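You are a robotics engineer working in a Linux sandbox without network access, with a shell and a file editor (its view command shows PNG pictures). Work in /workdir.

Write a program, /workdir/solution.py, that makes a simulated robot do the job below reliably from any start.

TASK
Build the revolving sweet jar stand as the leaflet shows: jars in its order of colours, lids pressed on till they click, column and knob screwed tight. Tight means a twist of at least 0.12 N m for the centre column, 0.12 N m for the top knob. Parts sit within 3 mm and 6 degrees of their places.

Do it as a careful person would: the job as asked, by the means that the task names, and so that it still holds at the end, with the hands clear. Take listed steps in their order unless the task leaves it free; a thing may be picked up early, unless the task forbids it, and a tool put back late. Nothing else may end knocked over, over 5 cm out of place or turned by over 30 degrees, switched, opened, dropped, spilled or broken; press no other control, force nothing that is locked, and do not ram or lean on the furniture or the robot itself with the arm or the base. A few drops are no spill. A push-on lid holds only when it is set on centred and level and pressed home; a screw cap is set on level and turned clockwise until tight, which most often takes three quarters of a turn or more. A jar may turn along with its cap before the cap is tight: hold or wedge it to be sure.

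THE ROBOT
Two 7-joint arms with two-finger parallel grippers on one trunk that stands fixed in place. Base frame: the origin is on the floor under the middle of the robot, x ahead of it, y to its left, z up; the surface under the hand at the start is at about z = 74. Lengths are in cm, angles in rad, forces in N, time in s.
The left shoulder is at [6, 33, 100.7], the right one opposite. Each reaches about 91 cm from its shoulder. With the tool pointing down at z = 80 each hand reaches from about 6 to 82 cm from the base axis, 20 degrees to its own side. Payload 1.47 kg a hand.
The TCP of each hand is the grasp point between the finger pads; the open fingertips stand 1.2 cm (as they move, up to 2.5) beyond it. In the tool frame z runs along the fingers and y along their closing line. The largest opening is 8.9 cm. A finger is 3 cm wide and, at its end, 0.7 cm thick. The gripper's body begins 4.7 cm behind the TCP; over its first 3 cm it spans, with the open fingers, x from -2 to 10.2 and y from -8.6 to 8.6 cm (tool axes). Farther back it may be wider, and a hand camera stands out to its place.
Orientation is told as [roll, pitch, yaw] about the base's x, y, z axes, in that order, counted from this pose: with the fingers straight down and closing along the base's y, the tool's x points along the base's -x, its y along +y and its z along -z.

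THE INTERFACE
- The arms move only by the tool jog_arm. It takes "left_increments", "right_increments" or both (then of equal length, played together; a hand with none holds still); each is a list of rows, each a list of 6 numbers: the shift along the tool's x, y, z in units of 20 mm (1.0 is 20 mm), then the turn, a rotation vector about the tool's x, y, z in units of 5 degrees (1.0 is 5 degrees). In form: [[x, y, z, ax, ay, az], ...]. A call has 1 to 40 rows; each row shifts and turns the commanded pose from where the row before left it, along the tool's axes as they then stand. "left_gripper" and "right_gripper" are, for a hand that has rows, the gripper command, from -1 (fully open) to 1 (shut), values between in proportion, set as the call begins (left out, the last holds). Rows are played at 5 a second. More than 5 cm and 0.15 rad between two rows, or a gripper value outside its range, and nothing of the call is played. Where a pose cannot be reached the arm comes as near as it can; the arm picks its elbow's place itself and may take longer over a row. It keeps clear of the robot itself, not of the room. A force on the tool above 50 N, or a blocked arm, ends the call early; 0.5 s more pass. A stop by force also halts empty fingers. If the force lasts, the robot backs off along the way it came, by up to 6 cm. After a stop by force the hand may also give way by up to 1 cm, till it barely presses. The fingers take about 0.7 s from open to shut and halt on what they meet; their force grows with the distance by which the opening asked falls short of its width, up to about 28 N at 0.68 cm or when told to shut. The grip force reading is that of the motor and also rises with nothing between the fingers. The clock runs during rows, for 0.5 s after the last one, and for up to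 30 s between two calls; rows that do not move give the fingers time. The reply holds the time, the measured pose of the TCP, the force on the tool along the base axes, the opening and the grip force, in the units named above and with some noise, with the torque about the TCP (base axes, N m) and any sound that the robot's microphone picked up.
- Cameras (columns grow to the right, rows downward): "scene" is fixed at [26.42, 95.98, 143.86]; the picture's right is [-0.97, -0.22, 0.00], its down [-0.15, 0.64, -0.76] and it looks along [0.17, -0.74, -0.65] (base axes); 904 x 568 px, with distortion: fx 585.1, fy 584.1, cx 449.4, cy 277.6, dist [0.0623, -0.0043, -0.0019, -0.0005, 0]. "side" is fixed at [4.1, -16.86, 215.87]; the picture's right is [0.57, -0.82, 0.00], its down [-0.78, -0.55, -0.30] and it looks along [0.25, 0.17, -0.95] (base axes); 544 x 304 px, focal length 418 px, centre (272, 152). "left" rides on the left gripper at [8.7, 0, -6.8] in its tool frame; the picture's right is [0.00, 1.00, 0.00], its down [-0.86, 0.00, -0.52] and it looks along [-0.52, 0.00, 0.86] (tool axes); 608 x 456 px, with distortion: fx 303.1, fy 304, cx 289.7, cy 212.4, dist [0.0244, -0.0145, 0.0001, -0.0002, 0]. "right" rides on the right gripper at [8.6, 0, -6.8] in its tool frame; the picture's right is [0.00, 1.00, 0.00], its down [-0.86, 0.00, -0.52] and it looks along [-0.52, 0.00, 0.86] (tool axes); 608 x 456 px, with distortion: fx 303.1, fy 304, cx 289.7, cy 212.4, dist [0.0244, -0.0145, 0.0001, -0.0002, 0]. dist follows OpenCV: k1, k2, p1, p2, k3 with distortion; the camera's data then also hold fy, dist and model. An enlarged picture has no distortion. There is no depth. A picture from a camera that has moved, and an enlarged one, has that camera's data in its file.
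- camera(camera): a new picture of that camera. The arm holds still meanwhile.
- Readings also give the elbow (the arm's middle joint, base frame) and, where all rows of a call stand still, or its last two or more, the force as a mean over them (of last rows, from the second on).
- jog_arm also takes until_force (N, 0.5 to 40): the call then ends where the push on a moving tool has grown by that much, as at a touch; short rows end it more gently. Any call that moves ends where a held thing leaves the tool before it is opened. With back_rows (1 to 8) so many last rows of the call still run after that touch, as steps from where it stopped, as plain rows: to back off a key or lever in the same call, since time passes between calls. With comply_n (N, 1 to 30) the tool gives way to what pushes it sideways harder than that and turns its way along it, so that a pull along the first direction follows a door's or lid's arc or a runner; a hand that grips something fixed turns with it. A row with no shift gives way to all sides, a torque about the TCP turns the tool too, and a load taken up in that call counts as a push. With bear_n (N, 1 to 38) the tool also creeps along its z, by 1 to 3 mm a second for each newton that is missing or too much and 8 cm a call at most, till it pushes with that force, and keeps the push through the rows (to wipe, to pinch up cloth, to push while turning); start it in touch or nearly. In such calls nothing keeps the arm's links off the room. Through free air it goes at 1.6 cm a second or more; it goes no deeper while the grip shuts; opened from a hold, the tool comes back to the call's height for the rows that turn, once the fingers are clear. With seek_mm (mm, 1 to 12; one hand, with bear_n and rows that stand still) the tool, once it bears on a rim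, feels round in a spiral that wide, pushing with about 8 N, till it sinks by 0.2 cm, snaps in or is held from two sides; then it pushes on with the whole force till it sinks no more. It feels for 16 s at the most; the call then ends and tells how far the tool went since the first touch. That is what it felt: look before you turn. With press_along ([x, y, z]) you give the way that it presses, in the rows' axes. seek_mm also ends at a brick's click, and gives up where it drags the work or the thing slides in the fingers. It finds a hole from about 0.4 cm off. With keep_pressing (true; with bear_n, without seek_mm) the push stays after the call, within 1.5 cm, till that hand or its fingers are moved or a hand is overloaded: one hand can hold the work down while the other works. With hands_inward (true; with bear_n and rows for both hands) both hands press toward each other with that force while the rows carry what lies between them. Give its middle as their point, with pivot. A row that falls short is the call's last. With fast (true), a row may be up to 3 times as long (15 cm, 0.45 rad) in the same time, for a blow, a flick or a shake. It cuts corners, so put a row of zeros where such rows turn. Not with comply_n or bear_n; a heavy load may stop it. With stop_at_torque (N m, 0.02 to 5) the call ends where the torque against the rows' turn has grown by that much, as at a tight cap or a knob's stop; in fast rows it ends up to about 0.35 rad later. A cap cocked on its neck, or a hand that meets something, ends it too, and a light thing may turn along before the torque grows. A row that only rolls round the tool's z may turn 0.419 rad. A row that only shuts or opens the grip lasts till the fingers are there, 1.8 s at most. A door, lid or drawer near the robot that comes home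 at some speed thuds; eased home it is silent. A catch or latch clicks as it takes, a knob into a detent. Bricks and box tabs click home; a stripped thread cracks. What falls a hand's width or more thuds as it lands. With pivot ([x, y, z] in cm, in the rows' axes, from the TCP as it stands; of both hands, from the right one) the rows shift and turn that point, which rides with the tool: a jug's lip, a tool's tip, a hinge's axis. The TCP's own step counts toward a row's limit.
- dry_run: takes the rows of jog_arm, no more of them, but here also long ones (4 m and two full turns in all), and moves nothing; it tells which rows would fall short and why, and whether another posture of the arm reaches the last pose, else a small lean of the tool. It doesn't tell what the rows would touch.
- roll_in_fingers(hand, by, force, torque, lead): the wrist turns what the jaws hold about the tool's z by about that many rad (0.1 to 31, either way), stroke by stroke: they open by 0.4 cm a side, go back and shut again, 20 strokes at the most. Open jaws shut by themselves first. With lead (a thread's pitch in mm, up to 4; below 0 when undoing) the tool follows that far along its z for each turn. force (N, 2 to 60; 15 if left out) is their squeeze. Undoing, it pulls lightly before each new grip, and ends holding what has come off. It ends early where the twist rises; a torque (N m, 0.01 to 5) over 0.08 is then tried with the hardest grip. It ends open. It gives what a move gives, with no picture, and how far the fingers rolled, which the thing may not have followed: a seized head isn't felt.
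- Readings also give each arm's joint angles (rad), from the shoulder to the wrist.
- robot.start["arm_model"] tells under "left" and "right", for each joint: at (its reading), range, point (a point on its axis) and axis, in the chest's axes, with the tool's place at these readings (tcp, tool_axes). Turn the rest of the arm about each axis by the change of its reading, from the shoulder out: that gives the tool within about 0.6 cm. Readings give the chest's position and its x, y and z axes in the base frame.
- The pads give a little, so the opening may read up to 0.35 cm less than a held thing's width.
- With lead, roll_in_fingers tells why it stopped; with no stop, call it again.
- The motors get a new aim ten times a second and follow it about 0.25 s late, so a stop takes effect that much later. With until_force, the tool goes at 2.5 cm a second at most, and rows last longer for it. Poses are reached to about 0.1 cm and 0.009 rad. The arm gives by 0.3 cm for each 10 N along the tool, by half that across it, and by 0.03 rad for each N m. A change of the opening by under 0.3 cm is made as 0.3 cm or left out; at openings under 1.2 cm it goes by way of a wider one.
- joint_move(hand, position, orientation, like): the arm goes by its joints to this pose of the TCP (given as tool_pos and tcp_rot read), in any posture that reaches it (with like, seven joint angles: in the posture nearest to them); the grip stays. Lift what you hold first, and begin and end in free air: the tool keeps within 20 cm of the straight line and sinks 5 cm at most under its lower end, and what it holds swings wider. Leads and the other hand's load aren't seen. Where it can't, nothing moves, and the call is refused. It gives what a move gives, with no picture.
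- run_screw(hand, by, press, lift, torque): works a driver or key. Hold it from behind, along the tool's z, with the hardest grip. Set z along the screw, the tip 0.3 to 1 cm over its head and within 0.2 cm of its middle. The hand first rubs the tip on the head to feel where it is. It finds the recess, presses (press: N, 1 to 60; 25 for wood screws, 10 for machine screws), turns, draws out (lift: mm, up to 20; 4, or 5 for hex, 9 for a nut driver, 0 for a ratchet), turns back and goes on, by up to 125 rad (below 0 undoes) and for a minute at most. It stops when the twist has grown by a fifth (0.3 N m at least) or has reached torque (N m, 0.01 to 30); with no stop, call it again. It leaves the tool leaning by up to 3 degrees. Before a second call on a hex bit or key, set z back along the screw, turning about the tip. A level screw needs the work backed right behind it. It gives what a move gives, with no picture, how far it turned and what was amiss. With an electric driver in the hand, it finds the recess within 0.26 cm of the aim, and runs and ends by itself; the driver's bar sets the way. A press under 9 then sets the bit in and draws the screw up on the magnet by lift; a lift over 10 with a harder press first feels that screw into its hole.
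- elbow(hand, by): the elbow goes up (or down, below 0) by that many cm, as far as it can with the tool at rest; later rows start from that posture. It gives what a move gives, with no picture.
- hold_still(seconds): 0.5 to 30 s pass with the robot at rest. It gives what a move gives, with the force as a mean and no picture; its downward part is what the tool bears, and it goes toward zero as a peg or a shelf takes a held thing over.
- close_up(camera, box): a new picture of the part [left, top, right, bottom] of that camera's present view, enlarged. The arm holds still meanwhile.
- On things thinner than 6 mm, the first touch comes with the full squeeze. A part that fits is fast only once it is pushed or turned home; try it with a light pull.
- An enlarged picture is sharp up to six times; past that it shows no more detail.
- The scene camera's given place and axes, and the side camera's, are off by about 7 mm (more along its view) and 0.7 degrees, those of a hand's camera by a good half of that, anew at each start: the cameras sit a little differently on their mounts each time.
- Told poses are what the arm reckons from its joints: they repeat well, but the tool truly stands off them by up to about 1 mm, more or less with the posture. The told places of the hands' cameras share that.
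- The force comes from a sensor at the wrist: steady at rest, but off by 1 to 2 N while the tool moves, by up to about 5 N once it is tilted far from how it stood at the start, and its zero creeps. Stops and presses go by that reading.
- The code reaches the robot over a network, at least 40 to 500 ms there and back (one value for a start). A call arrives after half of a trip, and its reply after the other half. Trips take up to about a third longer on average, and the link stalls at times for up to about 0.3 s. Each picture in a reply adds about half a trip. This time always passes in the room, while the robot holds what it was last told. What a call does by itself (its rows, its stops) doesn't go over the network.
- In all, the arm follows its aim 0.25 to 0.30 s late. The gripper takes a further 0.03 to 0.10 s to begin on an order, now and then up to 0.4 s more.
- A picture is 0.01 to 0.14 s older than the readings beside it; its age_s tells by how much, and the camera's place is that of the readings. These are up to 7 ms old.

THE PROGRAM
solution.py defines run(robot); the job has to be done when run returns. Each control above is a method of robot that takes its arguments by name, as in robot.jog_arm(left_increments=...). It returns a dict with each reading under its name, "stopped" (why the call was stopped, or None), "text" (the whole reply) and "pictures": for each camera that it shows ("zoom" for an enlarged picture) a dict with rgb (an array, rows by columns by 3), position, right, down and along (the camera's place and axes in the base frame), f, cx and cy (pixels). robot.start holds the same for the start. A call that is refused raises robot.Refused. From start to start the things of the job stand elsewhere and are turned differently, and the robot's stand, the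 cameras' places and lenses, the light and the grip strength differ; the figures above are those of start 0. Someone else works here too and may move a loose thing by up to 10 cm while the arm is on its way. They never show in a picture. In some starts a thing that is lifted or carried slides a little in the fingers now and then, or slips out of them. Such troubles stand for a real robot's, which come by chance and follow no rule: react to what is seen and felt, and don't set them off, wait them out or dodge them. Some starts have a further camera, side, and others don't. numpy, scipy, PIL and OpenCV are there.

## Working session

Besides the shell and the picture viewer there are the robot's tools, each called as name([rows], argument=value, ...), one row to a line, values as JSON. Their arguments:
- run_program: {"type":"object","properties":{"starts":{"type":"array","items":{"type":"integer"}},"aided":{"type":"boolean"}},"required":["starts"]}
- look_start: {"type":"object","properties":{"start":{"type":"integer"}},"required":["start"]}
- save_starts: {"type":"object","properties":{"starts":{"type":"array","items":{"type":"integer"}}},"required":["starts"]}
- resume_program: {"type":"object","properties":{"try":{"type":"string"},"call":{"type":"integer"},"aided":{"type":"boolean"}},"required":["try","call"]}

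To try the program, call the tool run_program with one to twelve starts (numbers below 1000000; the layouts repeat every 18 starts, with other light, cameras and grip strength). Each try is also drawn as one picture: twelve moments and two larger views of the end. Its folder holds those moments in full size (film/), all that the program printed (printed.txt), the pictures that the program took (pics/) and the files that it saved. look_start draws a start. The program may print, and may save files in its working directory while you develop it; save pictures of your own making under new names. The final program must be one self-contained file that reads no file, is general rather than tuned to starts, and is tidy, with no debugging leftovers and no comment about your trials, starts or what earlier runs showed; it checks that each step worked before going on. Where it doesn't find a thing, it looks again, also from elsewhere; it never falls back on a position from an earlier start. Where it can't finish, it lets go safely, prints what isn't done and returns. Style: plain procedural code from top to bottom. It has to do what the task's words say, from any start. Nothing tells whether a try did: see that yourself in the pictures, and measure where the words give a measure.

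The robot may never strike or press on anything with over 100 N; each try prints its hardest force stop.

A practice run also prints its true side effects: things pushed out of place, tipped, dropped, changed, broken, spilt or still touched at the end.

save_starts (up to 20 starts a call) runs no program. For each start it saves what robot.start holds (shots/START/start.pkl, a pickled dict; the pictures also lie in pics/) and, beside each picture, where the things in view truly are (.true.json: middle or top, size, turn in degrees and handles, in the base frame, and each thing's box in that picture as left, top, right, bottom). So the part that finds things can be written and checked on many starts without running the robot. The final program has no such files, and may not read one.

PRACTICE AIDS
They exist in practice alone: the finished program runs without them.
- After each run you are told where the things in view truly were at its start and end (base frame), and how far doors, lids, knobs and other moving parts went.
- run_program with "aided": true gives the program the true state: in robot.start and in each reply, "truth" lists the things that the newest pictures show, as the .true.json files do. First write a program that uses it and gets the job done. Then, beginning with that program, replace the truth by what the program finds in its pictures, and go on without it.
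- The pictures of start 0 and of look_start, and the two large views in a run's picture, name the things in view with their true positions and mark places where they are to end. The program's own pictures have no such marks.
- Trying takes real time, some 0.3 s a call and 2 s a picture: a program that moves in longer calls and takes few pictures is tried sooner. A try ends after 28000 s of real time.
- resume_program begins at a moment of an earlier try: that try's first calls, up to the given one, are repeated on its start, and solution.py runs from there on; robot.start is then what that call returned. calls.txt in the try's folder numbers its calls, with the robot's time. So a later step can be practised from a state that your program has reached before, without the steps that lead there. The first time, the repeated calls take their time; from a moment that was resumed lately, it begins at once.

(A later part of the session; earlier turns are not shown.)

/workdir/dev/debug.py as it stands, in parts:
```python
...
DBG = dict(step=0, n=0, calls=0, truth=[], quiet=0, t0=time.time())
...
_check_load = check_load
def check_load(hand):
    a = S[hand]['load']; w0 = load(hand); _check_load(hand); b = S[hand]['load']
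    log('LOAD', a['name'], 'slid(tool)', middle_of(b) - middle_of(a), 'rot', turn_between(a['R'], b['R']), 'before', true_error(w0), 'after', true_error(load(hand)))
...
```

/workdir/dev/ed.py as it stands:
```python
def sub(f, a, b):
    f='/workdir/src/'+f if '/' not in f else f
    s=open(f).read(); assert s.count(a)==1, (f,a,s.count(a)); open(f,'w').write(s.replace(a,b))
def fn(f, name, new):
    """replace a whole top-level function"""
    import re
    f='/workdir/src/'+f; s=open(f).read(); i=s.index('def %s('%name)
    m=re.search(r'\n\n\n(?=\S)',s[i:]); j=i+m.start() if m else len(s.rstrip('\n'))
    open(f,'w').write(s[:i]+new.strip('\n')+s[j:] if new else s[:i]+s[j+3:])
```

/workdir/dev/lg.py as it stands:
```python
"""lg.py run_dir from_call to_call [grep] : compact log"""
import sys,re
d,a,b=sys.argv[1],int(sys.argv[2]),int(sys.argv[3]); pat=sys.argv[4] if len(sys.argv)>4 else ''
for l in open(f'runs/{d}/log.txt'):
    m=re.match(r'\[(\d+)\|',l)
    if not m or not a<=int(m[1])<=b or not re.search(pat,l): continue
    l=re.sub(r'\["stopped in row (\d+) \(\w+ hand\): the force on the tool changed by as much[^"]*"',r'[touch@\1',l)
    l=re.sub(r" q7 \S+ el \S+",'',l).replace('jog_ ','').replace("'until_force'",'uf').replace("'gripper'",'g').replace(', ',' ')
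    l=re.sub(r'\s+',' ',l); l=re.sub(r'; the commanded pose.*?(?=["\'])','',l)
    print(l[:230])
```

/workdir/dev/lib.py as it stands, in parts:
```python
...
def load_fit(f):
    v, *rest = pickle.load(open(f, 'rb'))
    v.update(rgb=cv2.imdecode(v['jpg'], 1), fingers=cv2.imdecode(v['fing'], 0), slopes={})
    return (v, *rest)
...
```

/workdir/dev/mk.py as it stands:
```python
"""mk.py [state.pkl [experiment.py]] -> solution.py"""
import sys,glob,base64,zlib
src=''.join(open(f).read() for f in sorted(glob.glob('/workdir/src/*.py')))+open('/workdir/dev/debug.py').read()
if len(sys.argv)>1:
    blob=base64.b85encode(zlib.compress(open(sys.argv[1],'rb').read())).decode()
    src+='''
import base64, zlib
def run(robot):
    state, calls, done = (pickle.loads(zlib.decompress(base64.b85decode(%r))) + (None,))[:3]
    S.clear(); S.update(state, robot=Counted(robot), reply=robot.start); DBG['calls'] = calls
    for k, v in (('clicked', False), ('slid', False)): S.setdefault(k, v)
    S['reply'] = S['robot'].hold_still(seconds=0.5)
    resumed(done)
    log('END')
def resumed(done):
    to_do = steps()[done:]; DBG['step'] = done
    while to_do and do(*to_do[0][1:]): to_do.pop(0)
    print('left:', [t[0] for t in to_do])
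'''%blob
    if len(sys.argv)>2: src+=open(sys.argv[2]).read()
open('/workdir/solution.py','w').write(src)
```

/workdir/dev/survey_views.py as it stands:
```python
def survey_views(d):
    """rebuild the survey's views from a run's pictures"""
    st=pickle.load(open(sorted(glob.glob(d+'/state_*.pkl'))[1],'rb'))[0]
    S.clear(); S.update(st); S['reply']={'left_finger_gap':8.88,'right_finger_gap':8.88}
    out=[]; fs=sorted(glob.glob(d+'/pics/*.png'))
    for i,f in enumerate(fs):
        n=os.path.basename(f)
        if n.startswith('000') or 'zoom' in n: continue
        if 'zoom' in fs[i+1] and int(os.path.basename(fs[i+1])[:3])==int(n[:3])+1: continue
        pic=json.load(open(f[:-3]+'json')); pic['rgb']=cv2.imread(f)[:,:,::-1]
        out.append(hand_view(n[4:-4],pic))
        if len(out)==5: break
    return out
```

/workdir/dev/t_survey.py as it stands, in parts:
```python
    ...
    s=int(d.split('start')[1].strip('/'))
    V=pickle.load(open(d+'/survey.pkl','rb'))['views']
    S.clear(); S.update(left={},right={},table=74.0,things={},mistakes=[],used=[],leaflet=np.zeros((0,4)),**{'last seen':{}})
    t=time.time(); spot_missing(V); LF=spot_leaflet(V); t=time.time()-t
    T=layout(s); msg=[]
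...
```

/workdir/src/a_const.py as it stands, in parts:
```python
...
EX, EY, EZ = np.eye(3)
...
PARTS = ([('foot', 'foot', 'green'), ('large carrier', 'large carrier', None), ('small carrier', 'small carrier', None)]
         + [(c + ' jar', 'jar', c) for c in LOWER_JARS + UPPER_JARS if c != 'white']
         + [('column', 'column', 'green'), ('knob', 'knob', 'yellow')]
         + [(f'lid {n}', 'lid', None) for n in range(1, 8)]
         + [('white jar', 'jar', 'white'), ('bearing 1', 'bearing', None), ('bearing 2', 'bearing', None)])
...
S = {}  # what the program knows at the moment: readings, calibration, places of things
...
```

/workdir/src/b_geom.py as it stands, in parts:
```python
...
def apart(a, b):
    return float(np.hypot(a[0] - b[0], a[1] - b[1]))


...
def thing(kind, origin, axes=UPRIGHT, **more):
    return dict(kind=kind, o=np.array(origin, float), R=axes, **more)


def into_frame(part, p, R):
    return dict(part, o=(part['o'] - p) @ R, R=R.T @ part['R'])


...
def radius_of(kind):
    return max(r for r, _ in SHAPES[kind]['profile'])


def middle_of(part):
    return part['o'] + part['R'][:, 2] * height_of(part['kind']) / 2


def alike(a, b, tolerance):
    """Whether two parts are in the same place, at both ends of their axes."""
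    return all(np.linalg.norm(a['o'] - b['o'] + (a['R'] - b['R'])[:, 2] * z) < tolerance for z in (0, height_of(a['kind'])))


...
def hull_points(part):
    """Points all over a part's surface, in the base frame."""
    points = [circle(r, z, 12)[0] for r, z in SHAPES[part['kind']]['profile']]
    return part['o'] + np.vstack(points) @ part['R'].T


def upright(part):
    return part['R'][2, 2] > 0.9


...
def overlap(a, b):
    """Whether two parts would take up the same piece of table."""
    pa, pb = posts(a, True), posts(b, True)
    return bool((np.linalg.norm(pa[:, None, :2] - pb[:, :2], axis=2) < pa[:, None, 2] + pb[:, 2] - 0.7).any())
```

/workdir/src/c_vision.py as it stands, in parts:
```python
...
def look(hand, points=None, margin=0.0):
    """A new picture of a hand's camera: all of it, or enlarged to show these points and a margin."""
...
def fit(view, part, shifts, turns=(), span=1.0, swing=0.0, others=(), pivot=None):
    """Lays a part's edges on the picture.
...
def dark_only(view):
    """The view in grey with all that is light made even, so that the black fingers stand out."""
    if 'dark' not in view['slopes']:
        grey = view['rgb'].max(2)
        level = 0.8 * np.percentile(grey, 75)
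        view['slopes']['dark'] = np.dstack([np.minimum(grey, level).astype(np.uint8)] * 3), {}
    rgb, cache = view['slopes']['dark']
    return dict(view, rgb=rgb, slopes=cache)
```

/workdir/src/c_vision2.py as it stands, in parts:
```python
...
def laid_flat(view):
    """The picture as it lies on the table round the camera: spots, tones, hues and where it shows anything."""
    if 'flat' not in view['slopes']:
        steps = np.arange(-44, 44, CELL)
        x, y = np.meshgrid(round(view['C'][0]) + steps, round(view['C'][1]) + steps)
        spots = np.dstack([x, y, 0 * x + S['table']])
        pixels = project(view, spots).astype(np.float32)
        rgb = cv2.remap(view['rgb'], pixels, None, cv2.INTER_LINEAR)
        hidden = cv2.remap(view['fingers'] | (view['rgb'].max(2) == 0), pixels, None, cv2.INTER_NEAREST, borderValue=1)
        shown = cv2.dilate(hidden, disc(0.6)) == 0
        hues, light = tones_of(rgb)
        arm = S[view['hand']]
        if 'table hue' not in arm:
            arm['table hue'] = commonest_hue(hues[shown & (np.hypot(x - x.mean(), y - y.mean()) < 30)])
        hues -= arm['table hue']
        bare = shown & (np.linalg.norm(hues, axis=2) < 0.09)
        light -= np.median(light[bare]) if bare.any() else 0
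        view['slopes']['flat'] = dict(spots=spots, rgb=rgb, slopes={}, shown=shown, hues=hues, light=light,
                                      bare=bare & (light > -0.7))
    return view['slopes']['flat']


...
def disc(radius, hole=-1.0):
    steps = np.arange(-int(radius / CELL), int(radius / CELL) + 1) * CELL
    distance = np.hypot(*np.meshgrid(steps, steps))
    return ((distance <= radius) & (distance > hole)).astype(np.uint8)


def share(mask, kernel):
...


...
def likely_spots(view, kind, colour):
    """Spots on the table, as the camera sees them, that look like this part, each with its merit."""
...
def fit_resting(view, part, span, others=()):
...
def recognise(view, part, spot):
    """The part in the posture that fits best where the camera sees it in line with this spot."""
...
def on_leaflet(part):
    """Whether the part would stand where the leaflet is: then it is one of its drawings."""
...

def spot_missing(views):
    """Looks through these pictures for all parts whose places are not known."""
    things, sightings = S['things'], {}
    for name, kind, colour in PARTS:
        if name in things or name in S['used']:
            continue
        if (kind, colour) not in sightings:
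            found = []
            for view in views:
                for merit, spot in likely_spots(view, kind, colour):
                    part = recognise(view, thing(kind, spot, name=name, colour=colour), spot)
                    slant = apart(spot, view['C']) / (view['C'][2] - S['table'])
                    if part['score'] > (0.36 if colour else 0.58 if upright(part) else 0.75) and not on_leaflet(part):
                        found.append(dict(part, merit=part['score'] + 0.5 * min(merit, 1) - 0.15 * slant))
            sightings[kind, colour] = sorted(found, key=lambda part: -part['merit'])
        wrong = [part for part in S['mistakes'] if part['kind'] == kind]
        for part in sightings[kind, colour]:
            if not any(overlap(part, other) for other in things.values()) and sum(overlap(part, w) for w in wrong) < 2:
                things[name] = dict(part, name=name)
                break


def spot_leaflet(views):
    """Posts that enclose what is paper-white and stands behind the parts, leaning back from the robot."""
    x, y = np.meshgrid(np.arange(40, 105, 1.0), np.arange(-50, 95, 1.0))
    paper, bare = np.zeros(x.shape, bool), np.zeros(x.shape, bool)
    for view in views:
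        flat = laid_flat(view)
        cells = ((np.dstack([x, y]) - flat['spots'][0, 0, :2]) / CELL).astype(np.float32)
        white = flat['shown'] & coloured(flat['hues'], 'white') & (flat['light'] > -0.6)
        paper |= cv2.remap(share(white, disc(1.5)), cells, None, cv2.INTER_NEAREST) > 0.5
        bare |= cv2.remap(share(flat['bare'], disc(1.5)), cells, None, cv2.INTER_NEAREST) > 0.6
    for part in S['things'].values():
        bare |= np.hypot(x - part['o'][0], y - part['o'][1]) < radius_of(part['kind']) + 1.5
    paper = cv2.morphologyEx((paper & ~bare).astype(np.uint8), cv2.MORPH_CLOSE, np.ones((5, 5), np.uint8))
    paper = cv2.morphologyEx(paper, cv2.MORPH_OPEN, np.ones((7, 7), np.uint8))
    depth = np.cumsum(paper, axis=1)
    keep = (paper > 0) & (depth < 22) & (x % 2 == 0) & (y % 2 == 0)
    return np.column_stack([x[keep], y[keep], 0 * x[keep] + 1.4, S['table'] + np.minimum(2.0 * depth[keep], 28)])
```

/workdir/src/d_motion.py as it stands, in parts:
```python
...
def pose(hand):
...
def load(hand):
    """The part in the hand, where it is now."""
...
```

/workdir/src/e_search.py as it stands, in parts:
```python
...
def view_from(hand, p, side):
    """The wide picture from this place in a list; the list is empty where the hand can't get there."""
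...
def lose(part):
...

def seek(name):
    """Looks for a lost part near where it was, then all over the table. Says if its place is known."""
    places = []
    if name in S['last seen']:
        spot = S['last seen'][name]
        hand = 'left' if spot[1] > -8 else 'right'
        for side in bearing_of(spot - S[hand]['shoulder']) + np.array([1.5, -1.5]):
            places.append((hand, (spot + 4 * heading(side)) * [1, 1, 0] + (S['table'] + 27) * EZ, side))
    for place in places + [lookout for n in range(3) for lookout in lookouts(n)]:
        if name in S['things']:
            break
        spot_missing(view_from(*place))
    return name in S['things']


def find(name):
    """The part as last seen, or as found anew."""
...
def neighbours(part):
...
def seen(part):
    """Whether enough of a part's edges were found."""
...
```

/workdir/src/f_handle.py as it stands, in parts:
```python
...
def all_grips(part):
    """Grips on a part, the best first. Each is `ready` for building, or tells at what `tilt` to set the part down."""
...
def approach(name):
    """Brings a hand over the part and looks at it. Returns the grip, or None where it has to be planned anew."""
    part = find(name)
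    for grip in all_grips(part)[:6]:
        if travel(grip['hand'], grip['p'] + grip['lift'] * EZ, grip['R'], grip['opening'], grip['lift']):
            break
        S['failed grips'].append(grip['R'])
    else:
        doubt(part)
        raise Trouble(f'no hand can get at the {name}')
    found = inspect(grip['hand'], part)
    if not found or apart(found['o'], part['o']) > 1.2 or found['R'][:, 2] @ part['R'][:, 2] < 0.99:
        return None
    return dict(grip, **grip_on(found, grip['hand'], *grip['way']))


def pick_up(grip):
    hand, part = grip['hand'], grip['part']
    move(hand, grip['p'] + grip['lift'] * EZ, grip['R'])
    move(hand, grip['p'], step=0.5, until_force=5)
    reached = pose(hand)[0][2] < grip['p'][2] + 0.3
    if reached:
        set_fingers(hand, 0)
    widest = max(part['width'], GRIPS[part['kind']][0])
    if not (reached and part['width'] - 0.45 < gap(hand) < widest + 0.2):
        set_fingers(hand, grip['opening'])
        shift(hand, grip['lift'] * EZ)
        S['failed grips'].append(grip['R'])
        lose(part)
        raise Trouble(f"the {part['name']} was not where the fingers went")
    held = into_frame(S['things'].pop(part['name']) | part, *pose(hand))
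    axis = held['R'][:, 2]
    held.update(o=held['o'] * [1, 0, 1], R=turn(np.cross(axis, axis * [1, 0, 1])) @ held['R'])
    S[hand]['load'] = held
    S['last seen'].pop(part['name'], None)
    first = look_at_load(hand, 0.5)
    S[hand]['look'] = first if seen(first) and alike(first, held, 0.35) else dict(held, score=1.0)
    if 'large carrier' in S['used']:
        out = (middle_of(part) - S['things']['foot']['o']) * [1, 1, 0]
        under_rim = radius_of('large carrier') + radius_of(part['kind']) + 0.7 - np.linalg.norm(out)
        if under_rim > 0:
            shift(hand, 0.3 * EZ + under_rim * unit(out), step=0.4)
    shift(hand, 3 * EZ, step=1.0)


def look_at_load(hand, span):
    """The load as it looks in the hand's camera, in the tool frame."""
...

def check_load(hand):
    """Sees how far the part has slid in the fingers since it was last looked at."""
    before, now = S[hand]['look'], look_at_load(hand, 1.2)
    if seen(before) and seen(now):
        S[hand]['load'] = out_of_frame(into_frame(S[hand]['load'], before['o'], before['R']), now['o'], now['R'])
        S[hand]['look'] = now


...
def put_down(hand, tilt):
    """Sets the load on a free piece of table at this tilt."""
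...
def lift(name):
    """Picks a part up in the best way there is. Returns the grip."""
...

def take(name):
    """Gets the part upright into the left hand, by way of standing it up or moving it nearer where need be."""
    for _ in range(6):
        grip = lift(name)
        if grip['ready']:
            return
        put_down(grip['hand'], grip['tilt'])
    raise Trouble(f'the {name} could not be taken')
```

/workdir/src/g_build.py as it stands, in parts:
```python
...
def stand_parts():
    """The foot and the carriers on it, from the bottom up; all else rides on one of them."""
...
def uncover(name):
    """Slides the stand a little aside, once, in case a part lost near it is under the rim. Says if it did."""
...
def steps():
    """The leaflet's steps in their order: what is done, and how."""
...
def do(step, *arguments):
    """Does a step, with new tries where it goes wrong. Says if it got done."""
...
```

```bash
cd /workdir; cp -r src src_v4; cat dev/lib.py; cat dev/ed.py; python3 - <<'E'
exec(open('dev/ed.py').read())
fn('src/c_vision2.py','spot_missing','''def sightings(view, part):
    """All that passes for this part in a picture, each with its merit."""
    found = []
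    for merit, spot in likely_spots(view, part['kind'], part['colour']):
        guess = recognise(view, part, spot)
        slant = apart(spot, view['C']) / (view['C'][2] - S['table'])
        if guess['score'] > (0.36 if part['colour'] else 0.58 if upright(guess) else 0.75) and not on_leaflet(guess):
            found.append(dict(guess, merit=guess['score'] + 0.5 * min(merit, 1) - 0.15 * slant))
    return found


def spot_missing(views):
    """Looks through these pictures for all parts whose places are not known."""
    things = S['things']
    missing = [(name, kind, colour) for name, kind, colour in PARTS if name not in things and name not in S['used']]
    sorts = {(kind, colour): thing(kind, np.zeros(3), name=name, colour=colour) for name, kind, colour in missing}
    found = []
    for view in views:
        found += [guess for part in sorts.values() for guess in sightings(view, part)]
        view['cache'].clear()
    found.sort(key=lambda part: -part['merit'])
    for name, kind, colour in missing:
        wrong = [part for part in S['mistakes'] if part['kind'] == kind]
        for part in [part for part in found if (part['kind'], part['colour']) == (kind, colour)]:
            if not any(overlap(part, other) for other in things.values()) and sum(overlap(part, w) for w in wrong) < 2:
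                things[name] = dict(part, name=name)
                break
''')
sub('src/c_vision2.py','''        bare |= cv2.remap(share(flat['bare'], disc(1.5)), cells, None, cv2.INTER_NEAREST) > 0.6
''','''        bare |= cv2.remap(share(flat['bare'], disc(1.5)), cells, None, cv2.INTER_NEAREST) > 0.6
        view['cache'].clear()
''')
sub('src/e_search.py','''def seek(name):''','''def spot_anew(view):
    """Looks through a picture for the lost parts, and for those near by that it does not show where they were."""
    near = [part for name, part in S['things'].items() if name not in stand_parts() and apart(part['o'], view['C']) < 22]
    gone = {part['name']: part for part in near if fit_resting(view, part, 0.8, neighbours(part))['score'] < 0.25}
    S['things'] = {name: part for name, part in S['things'].items() if name not in gone}
    spot_missing([view])
    S['things'] = gone | S['things']


def seek(name):''')
sub('src/e_search.py','''        spot_missing(view_from(*place))
''','''        for view in view_from(*place):
            spot_anew(view)
''')
E
sed -i "s/\['slopes'\]/['cache']/g; s/slopes={}/cache={}/g; s/slopes=cache/cache=cache/g" src/*.py; grep -n "slopes" src/*.py; grep -n "slopes" dev/debug.py dev/lib.py dev/t_*.py dev/survey_views.py | cut -c1-140
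```

```text
import sys,os,glob,pickle,json
import numpy as np, cv2
SRC=''.join(open(f).read() for f in sorted(glob.glob('/workdir/src/*.py')))
exec(SRC)
np.set_printoptions(suppress=True, linewidth=200, precision=3)

def load_fit(f):
    v, *rest = pickle.load(open(f, 'rb'))
    v.update(rgb=cv2.imdecode(v['jpg'], 1), fingers=cv2.imdecode(v['fing'], 0), slopes={})
    return (v, *rest)
def layout(s):
    import re
    txt=open('/workdir/layouts.txt').read().split('== ')[1:][s%18]; out=[]
    for l in txt.split('\n')[1:]:
        m=re.match(r'\s+([a-z ]+) \[([^\]]*)\] \[[^\]]*\] (\S+) (\S+)',l)
        if m: out.append((m[1],np.array(eval('['+m[2]+']')),float(m[3]),float(m[4])))
    return out
def sub(f, a, b):
    f='/workdir/src/'+f if '/' not in f else f
    s=open(f).read(); assert s.count(a)==1, (f,a,s.count(a)); open(f,'w').write(s.replace(a,b))
def fn(f, name, new):
    """replace a whole top-level function"""
    import re
    f='/workdir/src/'+f; s=open(f).read(); i=s.index('def %s('%name)
    m=re.search(r'\n\n\n(?=\S)',s[i:]); j=i+m.start() if m else len(s.rstrip('\n'))
    open(f,'w').write(s[:i]+new.strip('\n')+s[j:] if new else s[:i]+s[j+3:])
src/c_vision.py:71:def slopes(view, blur):
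src/c_vision.py:95:    gx, gy, grain = slopes(view, 1.2)
src/c_vision.py:117:        gx, gy, grain = slopes(view, blur)
src/c_vision2.py:78:    gx, gy, grain = slopes(flat, 1.2)
dev/debug.py:55:    pickle.dump((dict({k: v for k, v in view.items() if k not in ('rgb', 'slopes', 'fingers')}, gap=gap(view['hand']), truth
dev/debug.py:66:        pickle.dump({k: x for k, x in v.items() if k != 'slopes'}, open('w%03d.pkl' % v['call'], 'wb')) if len(views) == 1 e
dev/lib.py:9:    v.update(rgb=cv2.imdecode(v['jpg'], 1), fingers=cv2.imdecode(v['fing'], 0), slopes={})
dev/t_cand.py:8:        f=laid_flat(v); gx,gy,gr=slopes(f,1.0); g=np.sqrt((gx*gx+gy*gy).sum(2))
dev/t_fallen.py:6:    v=pickle.load(open(f'runs/022_start7/w{n:03d}.pkl','rb')); v['slopes']={}Traceback (most recent call last):
  File "<stdin>", line 2, in <module>
  File "<string>", line 7, in fn
FileNotFoundError: [Errno 2] No such file or directory: '/workdir/src/src/c_vision2.py'
```

```bash
cd /workdir; sed -i "s/'slopes'/'cache'/g; s/slopes={}/cache={}/g" dev/debug.py dev/lib.py dev/t_*.py dev/survey_views.py; python3 - <<'E'
exec(open('dev/ed.py').read())
fn('c_vision2.py','spot_missing','''def sightings(view, part):
    """All that passes for this part in a picture, each with its merit."""
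    found = []
    for merit, spot in likely_spots(view, part['kind'], part['colour']):
        guess = recognise(view, part, spot)
        slant = apart(spot, view['C']) / (view['C'][2] - S['table'])
        if guess['score'] > (0.36 if part['colour'] else 0.58 if upright(guess) else 0.75) and not on_leaflet(guess):
            found.append(dict(guess, merit=guess['score'] + 0.5 * min(merit, 1) - 0.15 * slant))
    return found


def spot_missing(views):
    """Looks through these pictures for all parts whose places are not known."""
    things = S['things']
    missing = [(name, kind, colour) for name, kind, colour in PARTS if name not in things and name not in S['used']]
    sorts = {(kind, colour): thing(kind, np.zeros(3), name=name, colour=colour) for name, kind, colour in missing}
    found = []
    for view in views:
        found += [guess for part in sorts.values() for guess in sightings(view, part)]
        view['cache'].clear()
    found.sort(key=lambda part: -part['merit'])
    for name, kind, colour in missing:
        wrong = [part for part in S['mistakes'] if part['kind'] == kind]
        for part in [part for part in found if (part['kind'], part['colour']) == (kind, colour)]:
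            if not any(overlap(part, other) for other in things.values()) and sum(overlap(part, w) for w in wrong) < 2:
                things[name] = dict(part, name=name)
                break
''')
sub('c_vision2.py','''        bare |= cv2.remap(share(flat['bare'], disc(1.5)), cells, None, cv2.INTER_NEAREST) > 0.6
''','''        bare |= cv2.remap(share(flat['bare'], disc(1.5)), cells, None, cv2.INTER_NEAREST) > 0.6
        view['cache'].clear()
''')
sub('e_search.py','''def seek(name):''','''def spot_anew(view):
    """Looks through a picture for the lost parts, and for those near by that it does not show where they were."""
    near = [part for name, part in S['things'].items() if name not in stand_parts() and apart(part['o'], view['C']) < 22]
    gone = {part['name']: part for part in near if fit_resting(view, part, 0.8, neighbours(part))['score'] < 0.25}
    S['things'] = {name: part for name, part in S['things'].items() if name not in gone}
    spot_missing([view])
    S['things'] = gone | S['things']


def seek(name):''')
sub('e_search.py','''        spot_missing(view_from(*place))
''','''        for view in view_from(*place):
            spot_anew(view)
''')
sub('dev/t_survey.py',"['views']\n","['views']\n    for v in V: v['cache']={}; v.pop('slopes',0)\n")
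E
cat > dev/t_anew.py <<'E'
exec(open('dev/lib.py').read())
import resource,time
st,_,_=pickle.load(open('runs/027_start47/state_0029.pkl','rb')); S.update(st)
v=pickle.load(open('runs/027_start47/w060.pkl','rb')); v['cache']={}
print({n:p['o'][:2].round(1).tolist() for n,p in S['things'].items() if apart(p['o'],v['C'])<22 or 'bear' in n})
lose(S['things']['bearing 1'])
for n,p in S['things'].items():
    if apart(p['o'],v['C'])<22: print(n,'%.2f'%fit_resting(v,p,0.8,neighbours(p))['score'])
t=time.time(); spot_anew(v); print(time.time()-t)
print({n:p['o'][:2].round(1).tolist() for n,p in S['things'].items() if apart(p['o'],v['C'])<22 or 'bear' in n})
print(resource.getrusage(0).ru_maxrss/1024)
E
python3 dev/t_anew.py; echo "import resource; print(resource.getrusage(0).ru_maxrss/1024)" >> dev/t_survey.py; python3 dev/t_survey.py $(dirname $(ls runs/*/survey.pkl | head -1)) | cut -c1-600
```

```text
{'small carrier': [58.3, -8.6], 'blue jar': [44.5, -4.1], 'lid 5': [39.2, 5.9], 'bearing 1': [74.6, -9.6], 'bearing 2': [70.2, 62.7]}
small carrier 0.79
blue jar 0.14
lid 5 0.00
0.6248955726623535
{'blue jar': [41.3, -10.8], 'lid 5': [39.2, 5.9], 'small carrier': [58.3, -8.6], 'bearing 2': [70.2, 62.7], 'bearing 1': [42.0, -15.9]}
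155.75
1 24s 219 foo 0.84/1.28 | lar 0.79/1.26 | sma 0.78/1.20 | red 0.60/0.98 | yel 0.56/0.92 | gre 0.58/0.97 | pur 0.42/0.80 | ora 0.60/0.89 | blu 0.49/0.84 | col 0.80/1.16 a90 | kno 0.82/1.17 a-3 | lid 0.81/1.28 | lid 0.82/1.23 | lid 0.82/1.22 | lid 0.78/1.18 | lid 0.77/1.18 | lid 0.80/1.18 | lid 0.74/1.09 | whi 0.65/1.08 | bea 0.84/1.31 | bea 0.73/1.14
184.15625
```

```bash
cd /workdir; cat > dev/t_slide.py <<'E'
exec(open('dev/lib.py').read())
def err(part,truth):
    key = {'large carrier': 'large', 'small carrier': 'small', 'jar': 'sweet jar'}.get(part['kind'], part['kind'])
    c=[t for t in truth if key in t['name']]
    if not c: return np.full(3,np.nan)
    t=min(c,key=lambda t:np.linalg.norm(t['centre']-middle_of(part))); e=middle_of(part)-t['centre']
    return e if np.linalg.norm(e)<3 else np.full(3,np.nan)
for f in sorted(glob.glob('runs/02[157]_start*/f[0-9]*.pkl')):
    v,part,shifts,turns,span,swing,others,pivot,r=pickle.load(open(f,'rb'))
    if len(shifts)!=3 or len(turns)!=1 or np.linalg.norm(shifts[0])>.9: continue
    e0=err(part,v['truth'])
    if not (np.linalg.norm(middle_of(r)-middle_of(part))>.35 or abs(e0[2])>.35): continue
    v=load_fit(f)[0]; part=dict(part,name='x')
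    a=fit(v,part,shifts,turns,1.2); b=fit(v,a,shifts,turns,0.3); c=fit(v,b,shifts,turns,0.3)
    s2=np.array(shifts)*[[2],[1],[1]]; d=fit(v,part,s2,turns,1.2)
    print(f[5:-4].ljust(38),'before',e0.round(2),'|',' | '.join('%s %.2f'%(err(x,v['truth']).round(2),x['score']) for x in (a,b,c,d)))
E
python3 dev/t_slide.py
```

```text
021_start10/f005_c40_bearing           before [-0.03 -0.14  0.08] | [-0.13  0.21 -0.28] 0.60 | [-0.13  0.23 -0.3 ] 0.60 | [-0.13  0.24 -0.31] 0.60 | [-0.13  0.21 -0.29] 0.60
021_start10/f065_c315_bearing          before [ 0.05 -0.02 -0.  ] | [-0.05  0.28 -0.26] 0.60 | [-0.06  0.31 -0.28] 0.62 | [-0.06  0.31 -0.28] 0.62 | [-0.06  0.29 -0.26] 0.60
021_start12/f011_c78_largecarrier      before [0.06 0.09 0.58] | [0.15 0.02 0.07] 0.56 | [0.15 0.02 0.1 ] 0.55 | [0.15 0.02 0.1 ] 0.56 | [0.15 0.02 0.07] 0.56
021_start12/f025_c137_jar              before [ 0.1  -0.02  0.41] | [ 0.14 -0.05  0.09] 0.68 | [ 0.14 -0.04  0.09] 0.69 | [ 0.14 -0.05  0.09] 0.68 | [ 0.14 -0.04  0.09] 0.66
021_start12/f035_c171_jar              before [0.04 0.02 0.74] | [-0.06 -0.02  0.14] 0.59 | [-0.07 -0.02  0.13] 0.57 | [-0.07 -0.01  0.12] 0.59 | [-0.06 -0.02  0.14] 0.59
021_start8/f094_c420_jar               before [ 0.04 -0.03  0.75] | [-0.05 -0.01  0.12] 0.60 | [-0.06  0.02  0.09] 0.63 | [-0.06  0.02  0.09] 0.66 | [-0.05 -0.01  0.12] 0.60
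025_start11/f027_c140_jar              before [ 0.02 -0.03  1.28] | [0.   0.01 0.18] 0.51 | [-0.04 -0.04  0.04] 0.66 | [-0.04 -0.05  0.03] 0.66 | [0.02 0.05 0.27] 0.46
025_start16/f104_c309_smallcarrier     before [-0.11  0.04  0.32] | [-0.04  0.04 -0.09] 0.29 | [-0.03  0.02 -0.08] 0.29 | [-0.01 -0.08  0.04] 0.30 | [-0.04  0.04 -0.1 ] 0.29
025_start16/f138_c338_smallcarrier     before [-0.   -0.06  0.35] | [ 0.13 -0.06 -0.3 ] 0.40 | [ 0.27 -0.15 -0.42] 0.36 | [ 0.27 -0.15 -0.42] 0.35 | [ 0.14 -0.06 -0.3 ] 0.40
025_start17/f037_c182_jar              before [-0.46  0.06  0.52] | [-0.18 -0.   -0.12] 0.52 | [-0.12 -0.01  0.01] 0.66 | [-0.12 -0.01  0.01] 0.66 | [-0.18 -0.   -0.12] 0.52
025_start18/f010_c58_knob              before [-0.04 -0.04  0.2 ] | [ 0.09  0.12 -0.13] 0.79 | [ 0.09  0.12 -0.13] 0.78 | [ 0.09  0.12 -0.13] 0.78 | [ 0.09  0.12 -0.13] 0.79
025_start19/f077_c366_knob             before [0.14 0.21 0.2 ] | [ 0.04 -0.   -0.08] 0.84 | [ 0.04 -0.   -0.08] 0.84 | [ 0.04 -0.   -0.08] 0.82 | [ 0.04 -0.   -0.08] 0.84
025_start20/f080_c346_knob             before [-0.08 -0.05  0.38] | [-0.02  0.05  0.06] 0.64 | [-0.    0.05  0.02] 0.63 | [-0.    0.05  0.01] 0.62 | [-0.02  0.05  0.06] 0.64
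025_start23/f014_c73_column            before [ 0.32 -0.28  0.1 ] | [ 0.01  0.   -0.01] 0.86 | [ 0.01  0.01 -0.01] 0.86 | [ 0.    0.01 -0.01] 0.86 | [ 0.01  0.   -0.01] 0.86
025_start23/f069_c313_bearing          before [ 0.01 -0.06  0.08] | [-0.07  0.21 -0.18] 0.73 | [-0.09  0.25 -0.21] 0.73 | [-0.09  0.25 -0.21] 0.73 | [-0.07  0.22 -0.18] 0.73
025_start23/f093_c408_jar              before [ 0.04 -0.07  1.25] | [ 0.   -0.03  0.07] 0.59 | [-0.01 -0.02  0.07] 0.64 | [-0.03 -0.    0.06] 0.64 | [ 0.   -0.03  0.07] 0.58
027_start40/f078_c339_knob             before [0.09 0.06 0.17] | [-0.13 -0.01 -0.18] 0.72 | [-0.16 -0.   -0.21] 0.64 | [-0.14 -0.01 -0.19] 0.74 | [-0.14 -0.01 -0.18] 0.73
027_start40/f081_c356_knob             before [-0.09 -0.11  0.23] | [ 0.04  0.07 -0.08] 0.77 | [ 0.04  0.07 -0.08] 0.79 | [ 0.04  0.07 -0.08] 0.79 | [ 0.04  0.07 -0.08] 0.77
027_start47/f038_c203_jar              before [-0.06 -0.19  1.11] | [-0.09 -0.15  0.36] 0.49 | [-0.07 -0.12  0.29] 0.52 | [-0.06 -0.09  0.23] 0.45 | [-0.08 -0.14  0.34] 0.49
027_start47/f040_c207_jar              before [-0.16 -0.12  0.22] | [-0.06 -0.01  0.01] 0.55 | [-0.03 -0.   -0.  ] 0.46 | [ 0.04  0.   -0.04] 0.60 | [-0.06 -0.01  0.  ] 0.56
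027_start47/f041_c209_jar              before [-0.17 -0.25 -1.35] | [-0.14 -0.1   0.25] 0.51 | [-0.14 -0.1   0.25] 0.50 | [-0.14 -0.1   0.25] 0.50 | [-0.14 -0.1   0.25] 0.51
027_start47/f043_c213_jar              before [-0.06 -0.16  0.23] | [-0.03 -0.02  0.02] 0.50 | [-0.02 -0.01  0.03] 0.56 | [-0.01 -0.    0.02] 0.52 | [-0.03 -0.01  0.02] 0.51
027_start47/f044_c215_jar              before [-0.12 -0.1  -0.97] | [-0.08  0.05 -0.01] 0.47 | [-0.08  0.05  0.  ] 0.47 | [-0.1   0.01  0.08] 0.49 | [-0.09  0.05  0.  ] 0.48
```

```bash
cd /workdir; python3 - <<'E'
exec(open('dev/ed.py').read())
fn('f_handle.py','look_at_load','''def look_at_load(hand, span, sunk=0.0):
    """The load as it looks in the hand's camera, in the tool frame. It is sought `sunk` below where it is reckoned."""
    part, R = load(hand), pose(hand)[1]
    view = look(hand, hull_points(part), 1.0)
    shifts, turns = [0.3 * R[:, 2], 0.03 * R[:, 1], 0.15 * R[:, 0]], [0.04 * R[:, 1]]
    for swing in (0.0, 0.36):
        found = fit(view, dict(part, o=part['o'] - sunk * EZ), shifts, turns, span, swing)
        if seen(found):
            break
    if not alike(found, part, 0.4):
        found = fit(view, found, shifts, turns, 0.3)
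    return into_frame(found, *pose(hand))
''')
sub('f_handle.py','def check_load(hand):','def check_load(hand, span=1.2, sunk=0.0):')
sub('f_handle.py',"look_at_load(hand, 1.2)","look_at_load(hand, span, sunk)")
sub('f_handle.py',"""            check_load(hand)
            above =""","""            check_load(hand, 0.2 + above / 3, above / 2)
            above =""")
sub('dev/debug.py',"def check_load(hand):","def check_load(hand, *more):")
sub('dev/debug.py',"_check_load(hand);","_check_load(hand, *more);")
sub('f_handle.py','''    part = find(name)
    for grip in all_grips(part)[:6]:
''','''    part = find(name)
    grips = all_grips(part)
    if not grips and free_up(part):
        return None
    for grip in grips[:6]:
''')
sub('f_handle.py','''def take(name):''','''def set_aside(name):
    grip = lift(name)
    put_down(grip['hand'], grip['tilt'])


def free_up(part):
    """Moves a loose neighbour away from a part that is hemmed in. Says if it did."""
    for other in sorted(neighbours(part), key=lambda other: apart(other['o'], part['o'])):
        close = apart(other['o'], part['o']) < radius_of(other['kind']) + 9
        if close and other['name'] not in stand_parts() and all_grips(other):
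            set_aside(other['name'])
            return True
    return False


def take(name):''')
sub('g_build.py','''            grip = lift(name)
            put_down(grip['hand'], grip['tilt'])
''','''            set_aside(name)
''')
E
ls runs/025_start11/state_03*; python3 dev/lg.py 025_start11 325 362 | cut -c1-170 | grep -v "^\[[0-9|s]*\] [lr] " | tail -24
```

```text
runs/025_start11/state_0301.pkl
runs/025_start11/state_0338.pkl
runs/025_start11/state_0343.pkl
[328|683s] fit f069_c328_lid o [ 42. -17.97 74.07] d [-0.02 0.03 0.03] axis [ 0.01 -0. 1. ] yaw 0.0 score 0.81 ERR? 
[332|690s] fit f070_c332_lid o [55.69 5.81 86.37] d [-0.01 0. 0.05] axis [ 0.01 -0. 1. ] yaw -40.1 score 0.78 ERR? 
[332|690s] LOAD lid 5 slid(tool) [ 0.01 0.03 -0.02] rot [-0. 0. 0.] before ERR? after ERR? 
[333|690s] fit f071_c333_largecarrier o [53.14 11.29 77.44] d [ 0.1 -0.04 0. ] axis [-0.01 0. 1. ] yaw 27.4 score 0.67 ERR [ 0.03 -0.11 0.04] tilt 0 yaw -108.0 
[338|698s] fit f072_c338_largecarrier o [53.1 11.27 77.44] d [-0.05 -0.02 0. ] axis [-0.01 0.01 1. ] yaw 27.9 score 0.66 ERR [-0.02 -0.12 0.04] tilt 0 yaw -107.0 
[338|698s] STEP press_lid ('large carrier' 3) real 1180s cpu 55s 
[343|706s] STEP add_bearing ('upper bearing',) real 1200s cpu 55s 
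[346|714s] fit f073_c346_bearing o [70.3 62.69 74.04] d [ 0.09 -0.22 0. ] axis [0. 0. 1.] yaw 0.0 score 0.87 ERR [ 0.1 -0.01 0.04] tilt 0 yaw -161.0 
[346|714s] GRIP bearing 2 left [0. 0. 0.] True 0.0 cost 1.33 
[350|720s] fit f074_c350_bearing o [70.06 62.68 73.82] d [-0.23 0.02 -0.22] axis [0.03 0. 1. ] yaw -0.0 score 0.70 ERR [-0.12 -0.02 -0.18] tilt 0 yaw -156.0 
[353|727s] LOSE bearing 2 [63.43 24.35 82.52] None since lift 4.8 
[353|727s] TROUBLE Trouble('the bearing 2 slipped out of the fingers') 
[356|730s] SPOTTED MISSING ['bearing 2'] 
[359|738s] SPOTTED bearing 2 88,24 0.82 MISSING [] 
[362|748s] fit f075_c362_bearing o [87.93 24.67 75.54] d [0. 0.55 0. ] axis [-0.09 1. 0. ] yaw 95.0 score 0.19 ERR? 
[362|748s] recognise [88.28 25.44 75.54] [-0.58 -0.82 0. ] score 0.50 
```

```bash
cd /workdir; cat > dev/e17.py <<'E'
def resumed(done):
    S['failed grips'] = []; S['right']['parked'] = True
    S['things'].pop('bearing 2'); S['last seen']['bearing 2'] = np.array([63.4, 24.35, 83.0])
    def truth(): print([(t['name'], np.round(t['centre'], 1).tolist()) for t in S['robot'].camera(camera='scene')['truth'] if 'bearing' in t['name'] or 'foot' in t['name'] or 'large' in t['name']])
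    truth()
    print('uncover', uncover('bearing 2'), S['things']['foot']['o'])
    truth()
    to_do = steps()[done:done + 2]; DBG['step'] = done
    while to_do and do(*to_do[0][1:]): to_do.pop(0)
    print('left:', [t[0] for t in to_do])
E
python3 dev/mk.py runs/025_start11/state_0343.pkl dev/e17.py
```

```text
(no output)
```

resume_program(try="025_start11", call=353, aided=true)

```text
start 11: the program ran to its end; ended at 840 s after 64 calls; force stops 0; side effects: none; picture: runs/029_start11/film.png
truly, at the start (base frame, cm): jar stand foot middle [53.1, 11.4, 77.8], turned -83.0 degrees; thrust bearing middle [70.2, 62.7, 74.5], turned -161.0 degrees; large jar carrier middle [55.7, 41.7, 75.5], turned -94.0 degrees; red sweet jar middle [48.2, 69.4, 77.1], turned 76.0 degrees; yellow sweet jar middle [40.1, -27.6, 77.1], turned 27.0 degrees; green sweet jar middle [39.9, 51.7, 77.1], turned -171.0 degrees; purple sweet jar middle [76.7, -33.0, 77.1], turned 7.0 degrees; thrust bearing middle [74.6, -9.6, 74.5], turned 3.0 degrees; small jar carrier middle [58.3, -8.5, 75.5], turned -90.0 degrees; orange sweet jar middle [41.1, 37.9, 77.1], turned -83.0 degrees; blue sweet jar middle [44.3, -4.2, 77.1], turned -19.0 degrees; white sweet jar middle [62.4, -36.7, 77.1], turned -29.0 degrees; centre column middle [78.6, 40.0, 75.6], turned 157.0 degrees; top knob middle [70.5, 5.0, 75.3], turned -154.0 degrees; jar lid middle [56.7, 56.1, 75.3], turned -101.0 degrees; jar lid middle [40.4, 27.6, 75.3], turned 178.0 degrees
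truly, at the end (base frame, cm): jar stand foot middle [50.2, 10.0, 77.8], turned -87.0 degrees; thrust bearing middle [50.2, 10.0, 88.5], turned 88.0 degrees; large jar carrier middle [50.2, 10.0, 78.9], turned -106.0 degrees; red sweet jar middle [55.6, 13.0, 80.9], turned 72.0 degrees; yellow sweet jar middle [47.3, 15.4, 80.9], turned 78.0 degrees; green sweet jar middle [44.9, 7.1, 80.9], turned 11.0 degrees; purple sweet jar middle [53.2, 4.7, 80.9], turned -95.0 degrees; thrust bearing middle [50.2, 10.0, 76.9], turned -146.0 degrees; small jar carrier middle [50.3, 10.1, 90.5], turned -90.0 degrees; orange sweet jar middle [41.1, 37.9, 77.1], turned -83.0 degrees; blue sweet jar middle [44.3, -4.2, 77.1], turned -19.0 degrees; white sweet jar middle [62.4, -36.7, 77.1], turned -29.0 degrees; centre column middle [50.2, 10.0, 86.9], turned -85.0 degrees; top knob middle [70.5, 5.0, 75.3], turned -154.0 degrees; jar lid middle [56.7, 56.1, 75.3], turned -101.0 degrees; jar lid middle [44.9, 7.1, 84.5], turned -61.0 degrees
[]
uncover True [50.34 10.15 74.04]
[]
left: []
```

```bash
cd /workdir; python3 dev/lg.py 029_start11 343 385 | cut -c1-190 | grep -v "fit f.*largecarrier.*score 0.[0-4]" | awk '!/fit/ || NR%8==0' | head -50; grep -n "def free_up\|def spot_anew\|def sightings" src/*.py
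```

```text
[347|732s] l 11 {g: -0.49} [63.58 17.05 84.51] [-0.004 -0.351 -2.639] F [0.2 -0.1 0.1] gap 6.6 
[348|735s] l 12 {uf: 5} [63.58 17.1 78.5] [-0.004 -0.351 -2.639] F [0.1 -0.1 0.1] gap 6.6 
[349|737s] l 16 {uf: 2} [62.47 16.46 78.49] [-0.003 -0.349 -2.639] F [0.6 0.2 -0.5] gap 6.6 [touch@8] 
[350|741s] l 14 {uf: 25} [59.5 15.12 78.54] [-0.002 -0.333 -2.627] F [12.3 5.8 -4.4] gap 6.67 
[351|742s] l 3 [63.0 16.37 78.48] [-0.004 -0.351 -2.639] F [0.1 -0.2 0.0] gap 6.6 
[352|743s] l 3 [62.89 16.36 84.43] [-0.002 -0.349 -2.639] F [0.1 -0.1 -0.5] gap 6.6 
[354|747s] l 15 {g: -1.0} [55.53 15.69 110.24] [0.005 -0.004 -2.07] F [0.3 0.0 0.0] gap 8.88 
[355|747s] fit f011_c355_largecarrier o [50.35 10.14 77.44] d [1.25 2.87 0. ] axis [-0.01 0.01 1. ] yaw 27.9 score 0.64 
[356|747s] STEP add_bearing ('upper bearing',) real 672s cpu 13s 
[358|764s] l 12 {g: -1.0} [64.27 28.23 101.08] [-0.003 0.005 -1.796] F [0.2 0.1 0.1] gap 8.88 
[359|764s] fit f040_c359_lid o [56.6 56.3 74.04] d [0. 0. 0.] axis [0. 0. 1.] yaw 0.0 score 0.00 
[359|764s] SPOTTED bearing 2 60,17 0.76 MISSING ['lid 4' 'lid 7'] 
[361|768s] l 13 {g: -0.04} [60.06 17.21 82.9] [0.0 -0.15 -2.614] F [0.3 -0.2 0.3] gap 4.65 
[362|768s] GRIP bearing 2 left [ 0.52 -0.15 0. ] False 0.0 cost 4.79 
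[363|770s] l 1 [59.95 17.2 82.69] [0.0 -0.148 -2.622] F [0.4 0.0 0.0] gap 4.65 
[364|773s] l 12 {uf: 5} [59.89 17.21 76.73] [0.0 -0.15 -2.622] F [0.1 0.1 0.1] gap 4.65 
[365|774s] l 1 {g: 1.0} [59.88 17.22 76.75] [0.0 -0.15 -2.622] F [0.1 0.2 0.1] gap 2.9 
[366|774s] fit f042_c366_bearing o [59.74 17.14 73.95] d [-0.08 -0.05 -0.09] axis [0. 0. 1.] yaw -0.0 score 0.87 ERR [-0.06 -0.06 -0.05] tilt 180 yaw 88.0 
[367|776s] l 3 [59.85 17.17 79.8] [0.0 -0.15 -2.622] F [0.4 -0.2 -0.3] gap 2.9 
[369|779s] l 12 [66.08 22.05 79.73] [0.0 -0.148 -2.622] F [0.5 0.0 0.1] gap 2.9 
[370|779s] LOAD bearing 2 slid(tool) [-0.05 -0.05 0.08] rot [-0. -0.02 0. ] before ERR [ 0.02 -0.09 0.02] tilt 180 yaw 88.0 after ERR [-0.06 -0.07 -0.05] tilt 180 yaw 88.0 
[371|780s] l 1 [66.19 22.09 79.72] [-0.002 -0.133 -2.621] F [0.2 0.0 -0.3] gap 2.9 
[372|784s] l 13 {uf: 4} [66.17 21.99 76.75] [-0.002 -0.133 -2.621] F [0.2 0.1 0.2] gap 2.9 [touch@12] 
[373|785s] l 1 {g: -0.1} [66.09 21.9 76.76] [-0.002 -0.133 -2.621] F [0.2 0.0 0.2] gap 4.88 
[374|786s] l 2 [66.07 22.01 80.7] [-0.002 -0.133 -2.621] F [0.1 0.0 0.0] gap 4.88 
[376|789s] l 9 {g: -0.04} [66.04 22.01 82.66] [0.002 0.002 -3.141] F [0.1 0.0 0.0] gap 4.59 
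[377|789s] GRIP bearing 2 left [0. 0. 0.] True 0.0 cost 0.38 
[378|790s] l 1 [66.09 21.9 82.69] [0.002 0.002 -3.141] F [0.3 -0.2 -0.1] gap 4.59 
[379|793s] l 12 {uf: 5} [66.13 21.85 76.72] [0.002 0.004 -3.141] F [0.3 -0.1 0.0] gap 4.59 
[380|794s] l 1 {g: 1.0} [66.11 21.86 76.68] [0.002 0.002 -3.141] F [0.4 0.0 0.2] gap 3.0 
[382|796s] l 3 [66.15 21.88 79.62] [0.002 0.002 -3.141] F [0.2 0.1 -0.5] gap 3.0 
[384|801s] l 19 [50.32 10.19 98.45] [0.002 0.004 3.142] F [0.2 0.0 0.0] gap 3.0 
[385|801s] LOAD bearing 2 slid(tool) [ 0.08 -0.02 0.19] rot [-0. 0.01 0. ] before ERR [ 0.11 -0.11 0.31] tilt 180 yaw 88.0 after ERR [ 0.18 -0.1 0.12] tilt 180 yaw 88.0 
src/c_vision2.py:156:def sightings(view, part):
src/e_search.py:52:def spot_anew(view):
src/f_handle.py:247:def free_up(part):
```

```bash
cd /workdir; for d in runs/0{19,20,21,22,23,24,25,27}_start*; do [ -f $d/log.txt ] || continue; grep -B2 "TROUBLE.*slipped" $d/log.txt | grep "LOSE\|jog_" | sed "s/F \[.*gap/gap/; s/q7.*el [0-9/]*//" | cut -c1-260 | sed "s|^|${d#runs/} |"; done
```

```text
019_start4 [272|525s] jog_ l 3  [57.18, 13.97, 79.55] [0.005, 0.0, 1.309] gap 0.0  ['stopped in row 3 (left hand): the held thing left the tool; the commanded pose is now the measured one']
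019_start4 [272|525s] LOSE bearing 1 [57.19 13.93 76.94] None
019_start5 [313|633s] jog_ r 20  [52.33, 6.38, 84.2] [0.005, -0.002, -1.206] gap 0.0  ['stopped in row 13 (right hand): the held thing left the tool; the commanded pose is now the measured one']
019_start5 [313|633s] LOSE bearing 1 [52.43  6.32 81.62] None
019_start5 [413|802s] jog_ l 2  [54.67, 28.73, 98.66] [0.002, -0.056, -3.136] gap 1.89  
019_start5 [413|802s] LOSE knob [54.58 28.68 94.91] None
021_start8 [100|218s] jog_ l 3  [66.16, 40.17, 85.66] [-0.004, 0.003, -3.136] gap 1.01  ['stopped in row 3 (left hand): the held thing left the tool; the commanded pose is now the measured one']
021_start8 [100|218s] LOSE column [66.17 40.2  77.1 ] None since lift 31.0
021_start8 [135|354s] jog_ l 3  [37.85, 75.75, 81.89] [0.0, 0.0, -1.569] gap 3.96  ['stopped in row 3 (left hand): the held thing left the tool; the commanded pose is now the measured one']
021_start8 [135|354s] LOSE red jar [37.85 75.8  77.03] None since lift 116.6
021_start8 [201|476s] jog_ l 3  [62.18, 0.97, 81.87] [0.002, 0.002, -3.136] gap 4.09  ['stopped in row 3 (left hand): the held thing left the tool; the commanded pose is now the measured one']
021_start8 [201|476s] LOSE purple jar [62.25  0.96 77.09] None since lift 39.7
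021_start8 [212|494s] jog_ l 3  [62.18, 0.95, 81.87] [0.0, 0.007, -3.138] gap 3.96  ['stopped in row 3 (left hand): the held thing left the tool; the commanded pose is now the measured one']
021_start8 [212|494s] LOSE purple jar [62.28  0.95 77.08] None since lift 18.2
025_start11 [126|335s] jog_ l 33  [51.79, 64.76, 86.51] [-0.002, 0.0, -2.091] gap 0.0  ['stopped in row 6 (left hand): the held thing left the tool; the commanded pose is now the measured one']
025_start11 [126|335s] LOSE red jar [51.76 64.73 81.58] None since lift 2.2
025_start11 [192|452s] jog_ r 22  [72.94, -30.09, 86.38] [-0.002, 0.15, 2.993] gap 0.0  ['stopped in row 5 (right hand): the held thing left the tool; the commanded pose is now the measured one']
025_start11 [192|452s] LOSE purple jar [ 73.05 -30.1   81.43] None since lift 2.0
025_start11 [353|727s] jog_ l 32  [63.42, 24.34, 85.12] [-0.003, 0.002, -3.138] gap 0.0  ['stopped in row 20 (left hand): the held thing left the tool; the commanded pose is now the measured one']
025_start11 [353|727s] LOSE bearing 2 [63.43 24.35 82.52] None since lift 4.8
025_start13 [37|83s] jog_ l 3  [62.14, 22.02, 79.67] [0.0, 0.003, -2.874] gap 0.0  ['stopped in row 3 (left hand): the held thing left the tool; the commanded pose is now the measured one']
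025_start13 [37|83s] LOSE bearing 1 [62.16 22.03 77.08] None since lift 83.0
025_start13 [470|1014s] jog_ l 20  [54.16, -2.73, 86.37] [-0.007, 0.0, 2.955] gap 0.0  ['stopped in row 5 (left hand): the held thing left the tool; the commanded pose is now the measured one']
025_start13 [470|1014s] LOSE white jar [54.12 -2.69 81.6 ] None since lift 2.0
027_start28 [463|1044s] jog_ l 31  [61.21, 34.77, 85.65] [-0.005, -0.005, -3.134] gap 0.0  ['stopped in row 17 (left hand): the held thing left the tool; the commanded pose is now the measured one']
027_start28 [463|1044s] LOSE lid 2 [61.09 34.79 81.82] None since lift 4.7
027_start31 [178|446s] jog_ r 3  [44.7, -31.49, 82.1] [-0.004, -0.145, 2.882] gap 3.92  ['stopped in row 3 (right hand): the held thing left the tool; the commanded pose is now the measured one']
027_start31 [178|446s] LOSE purple jar [ 44.65 -31.46  77.07] None since lift 44.3
```

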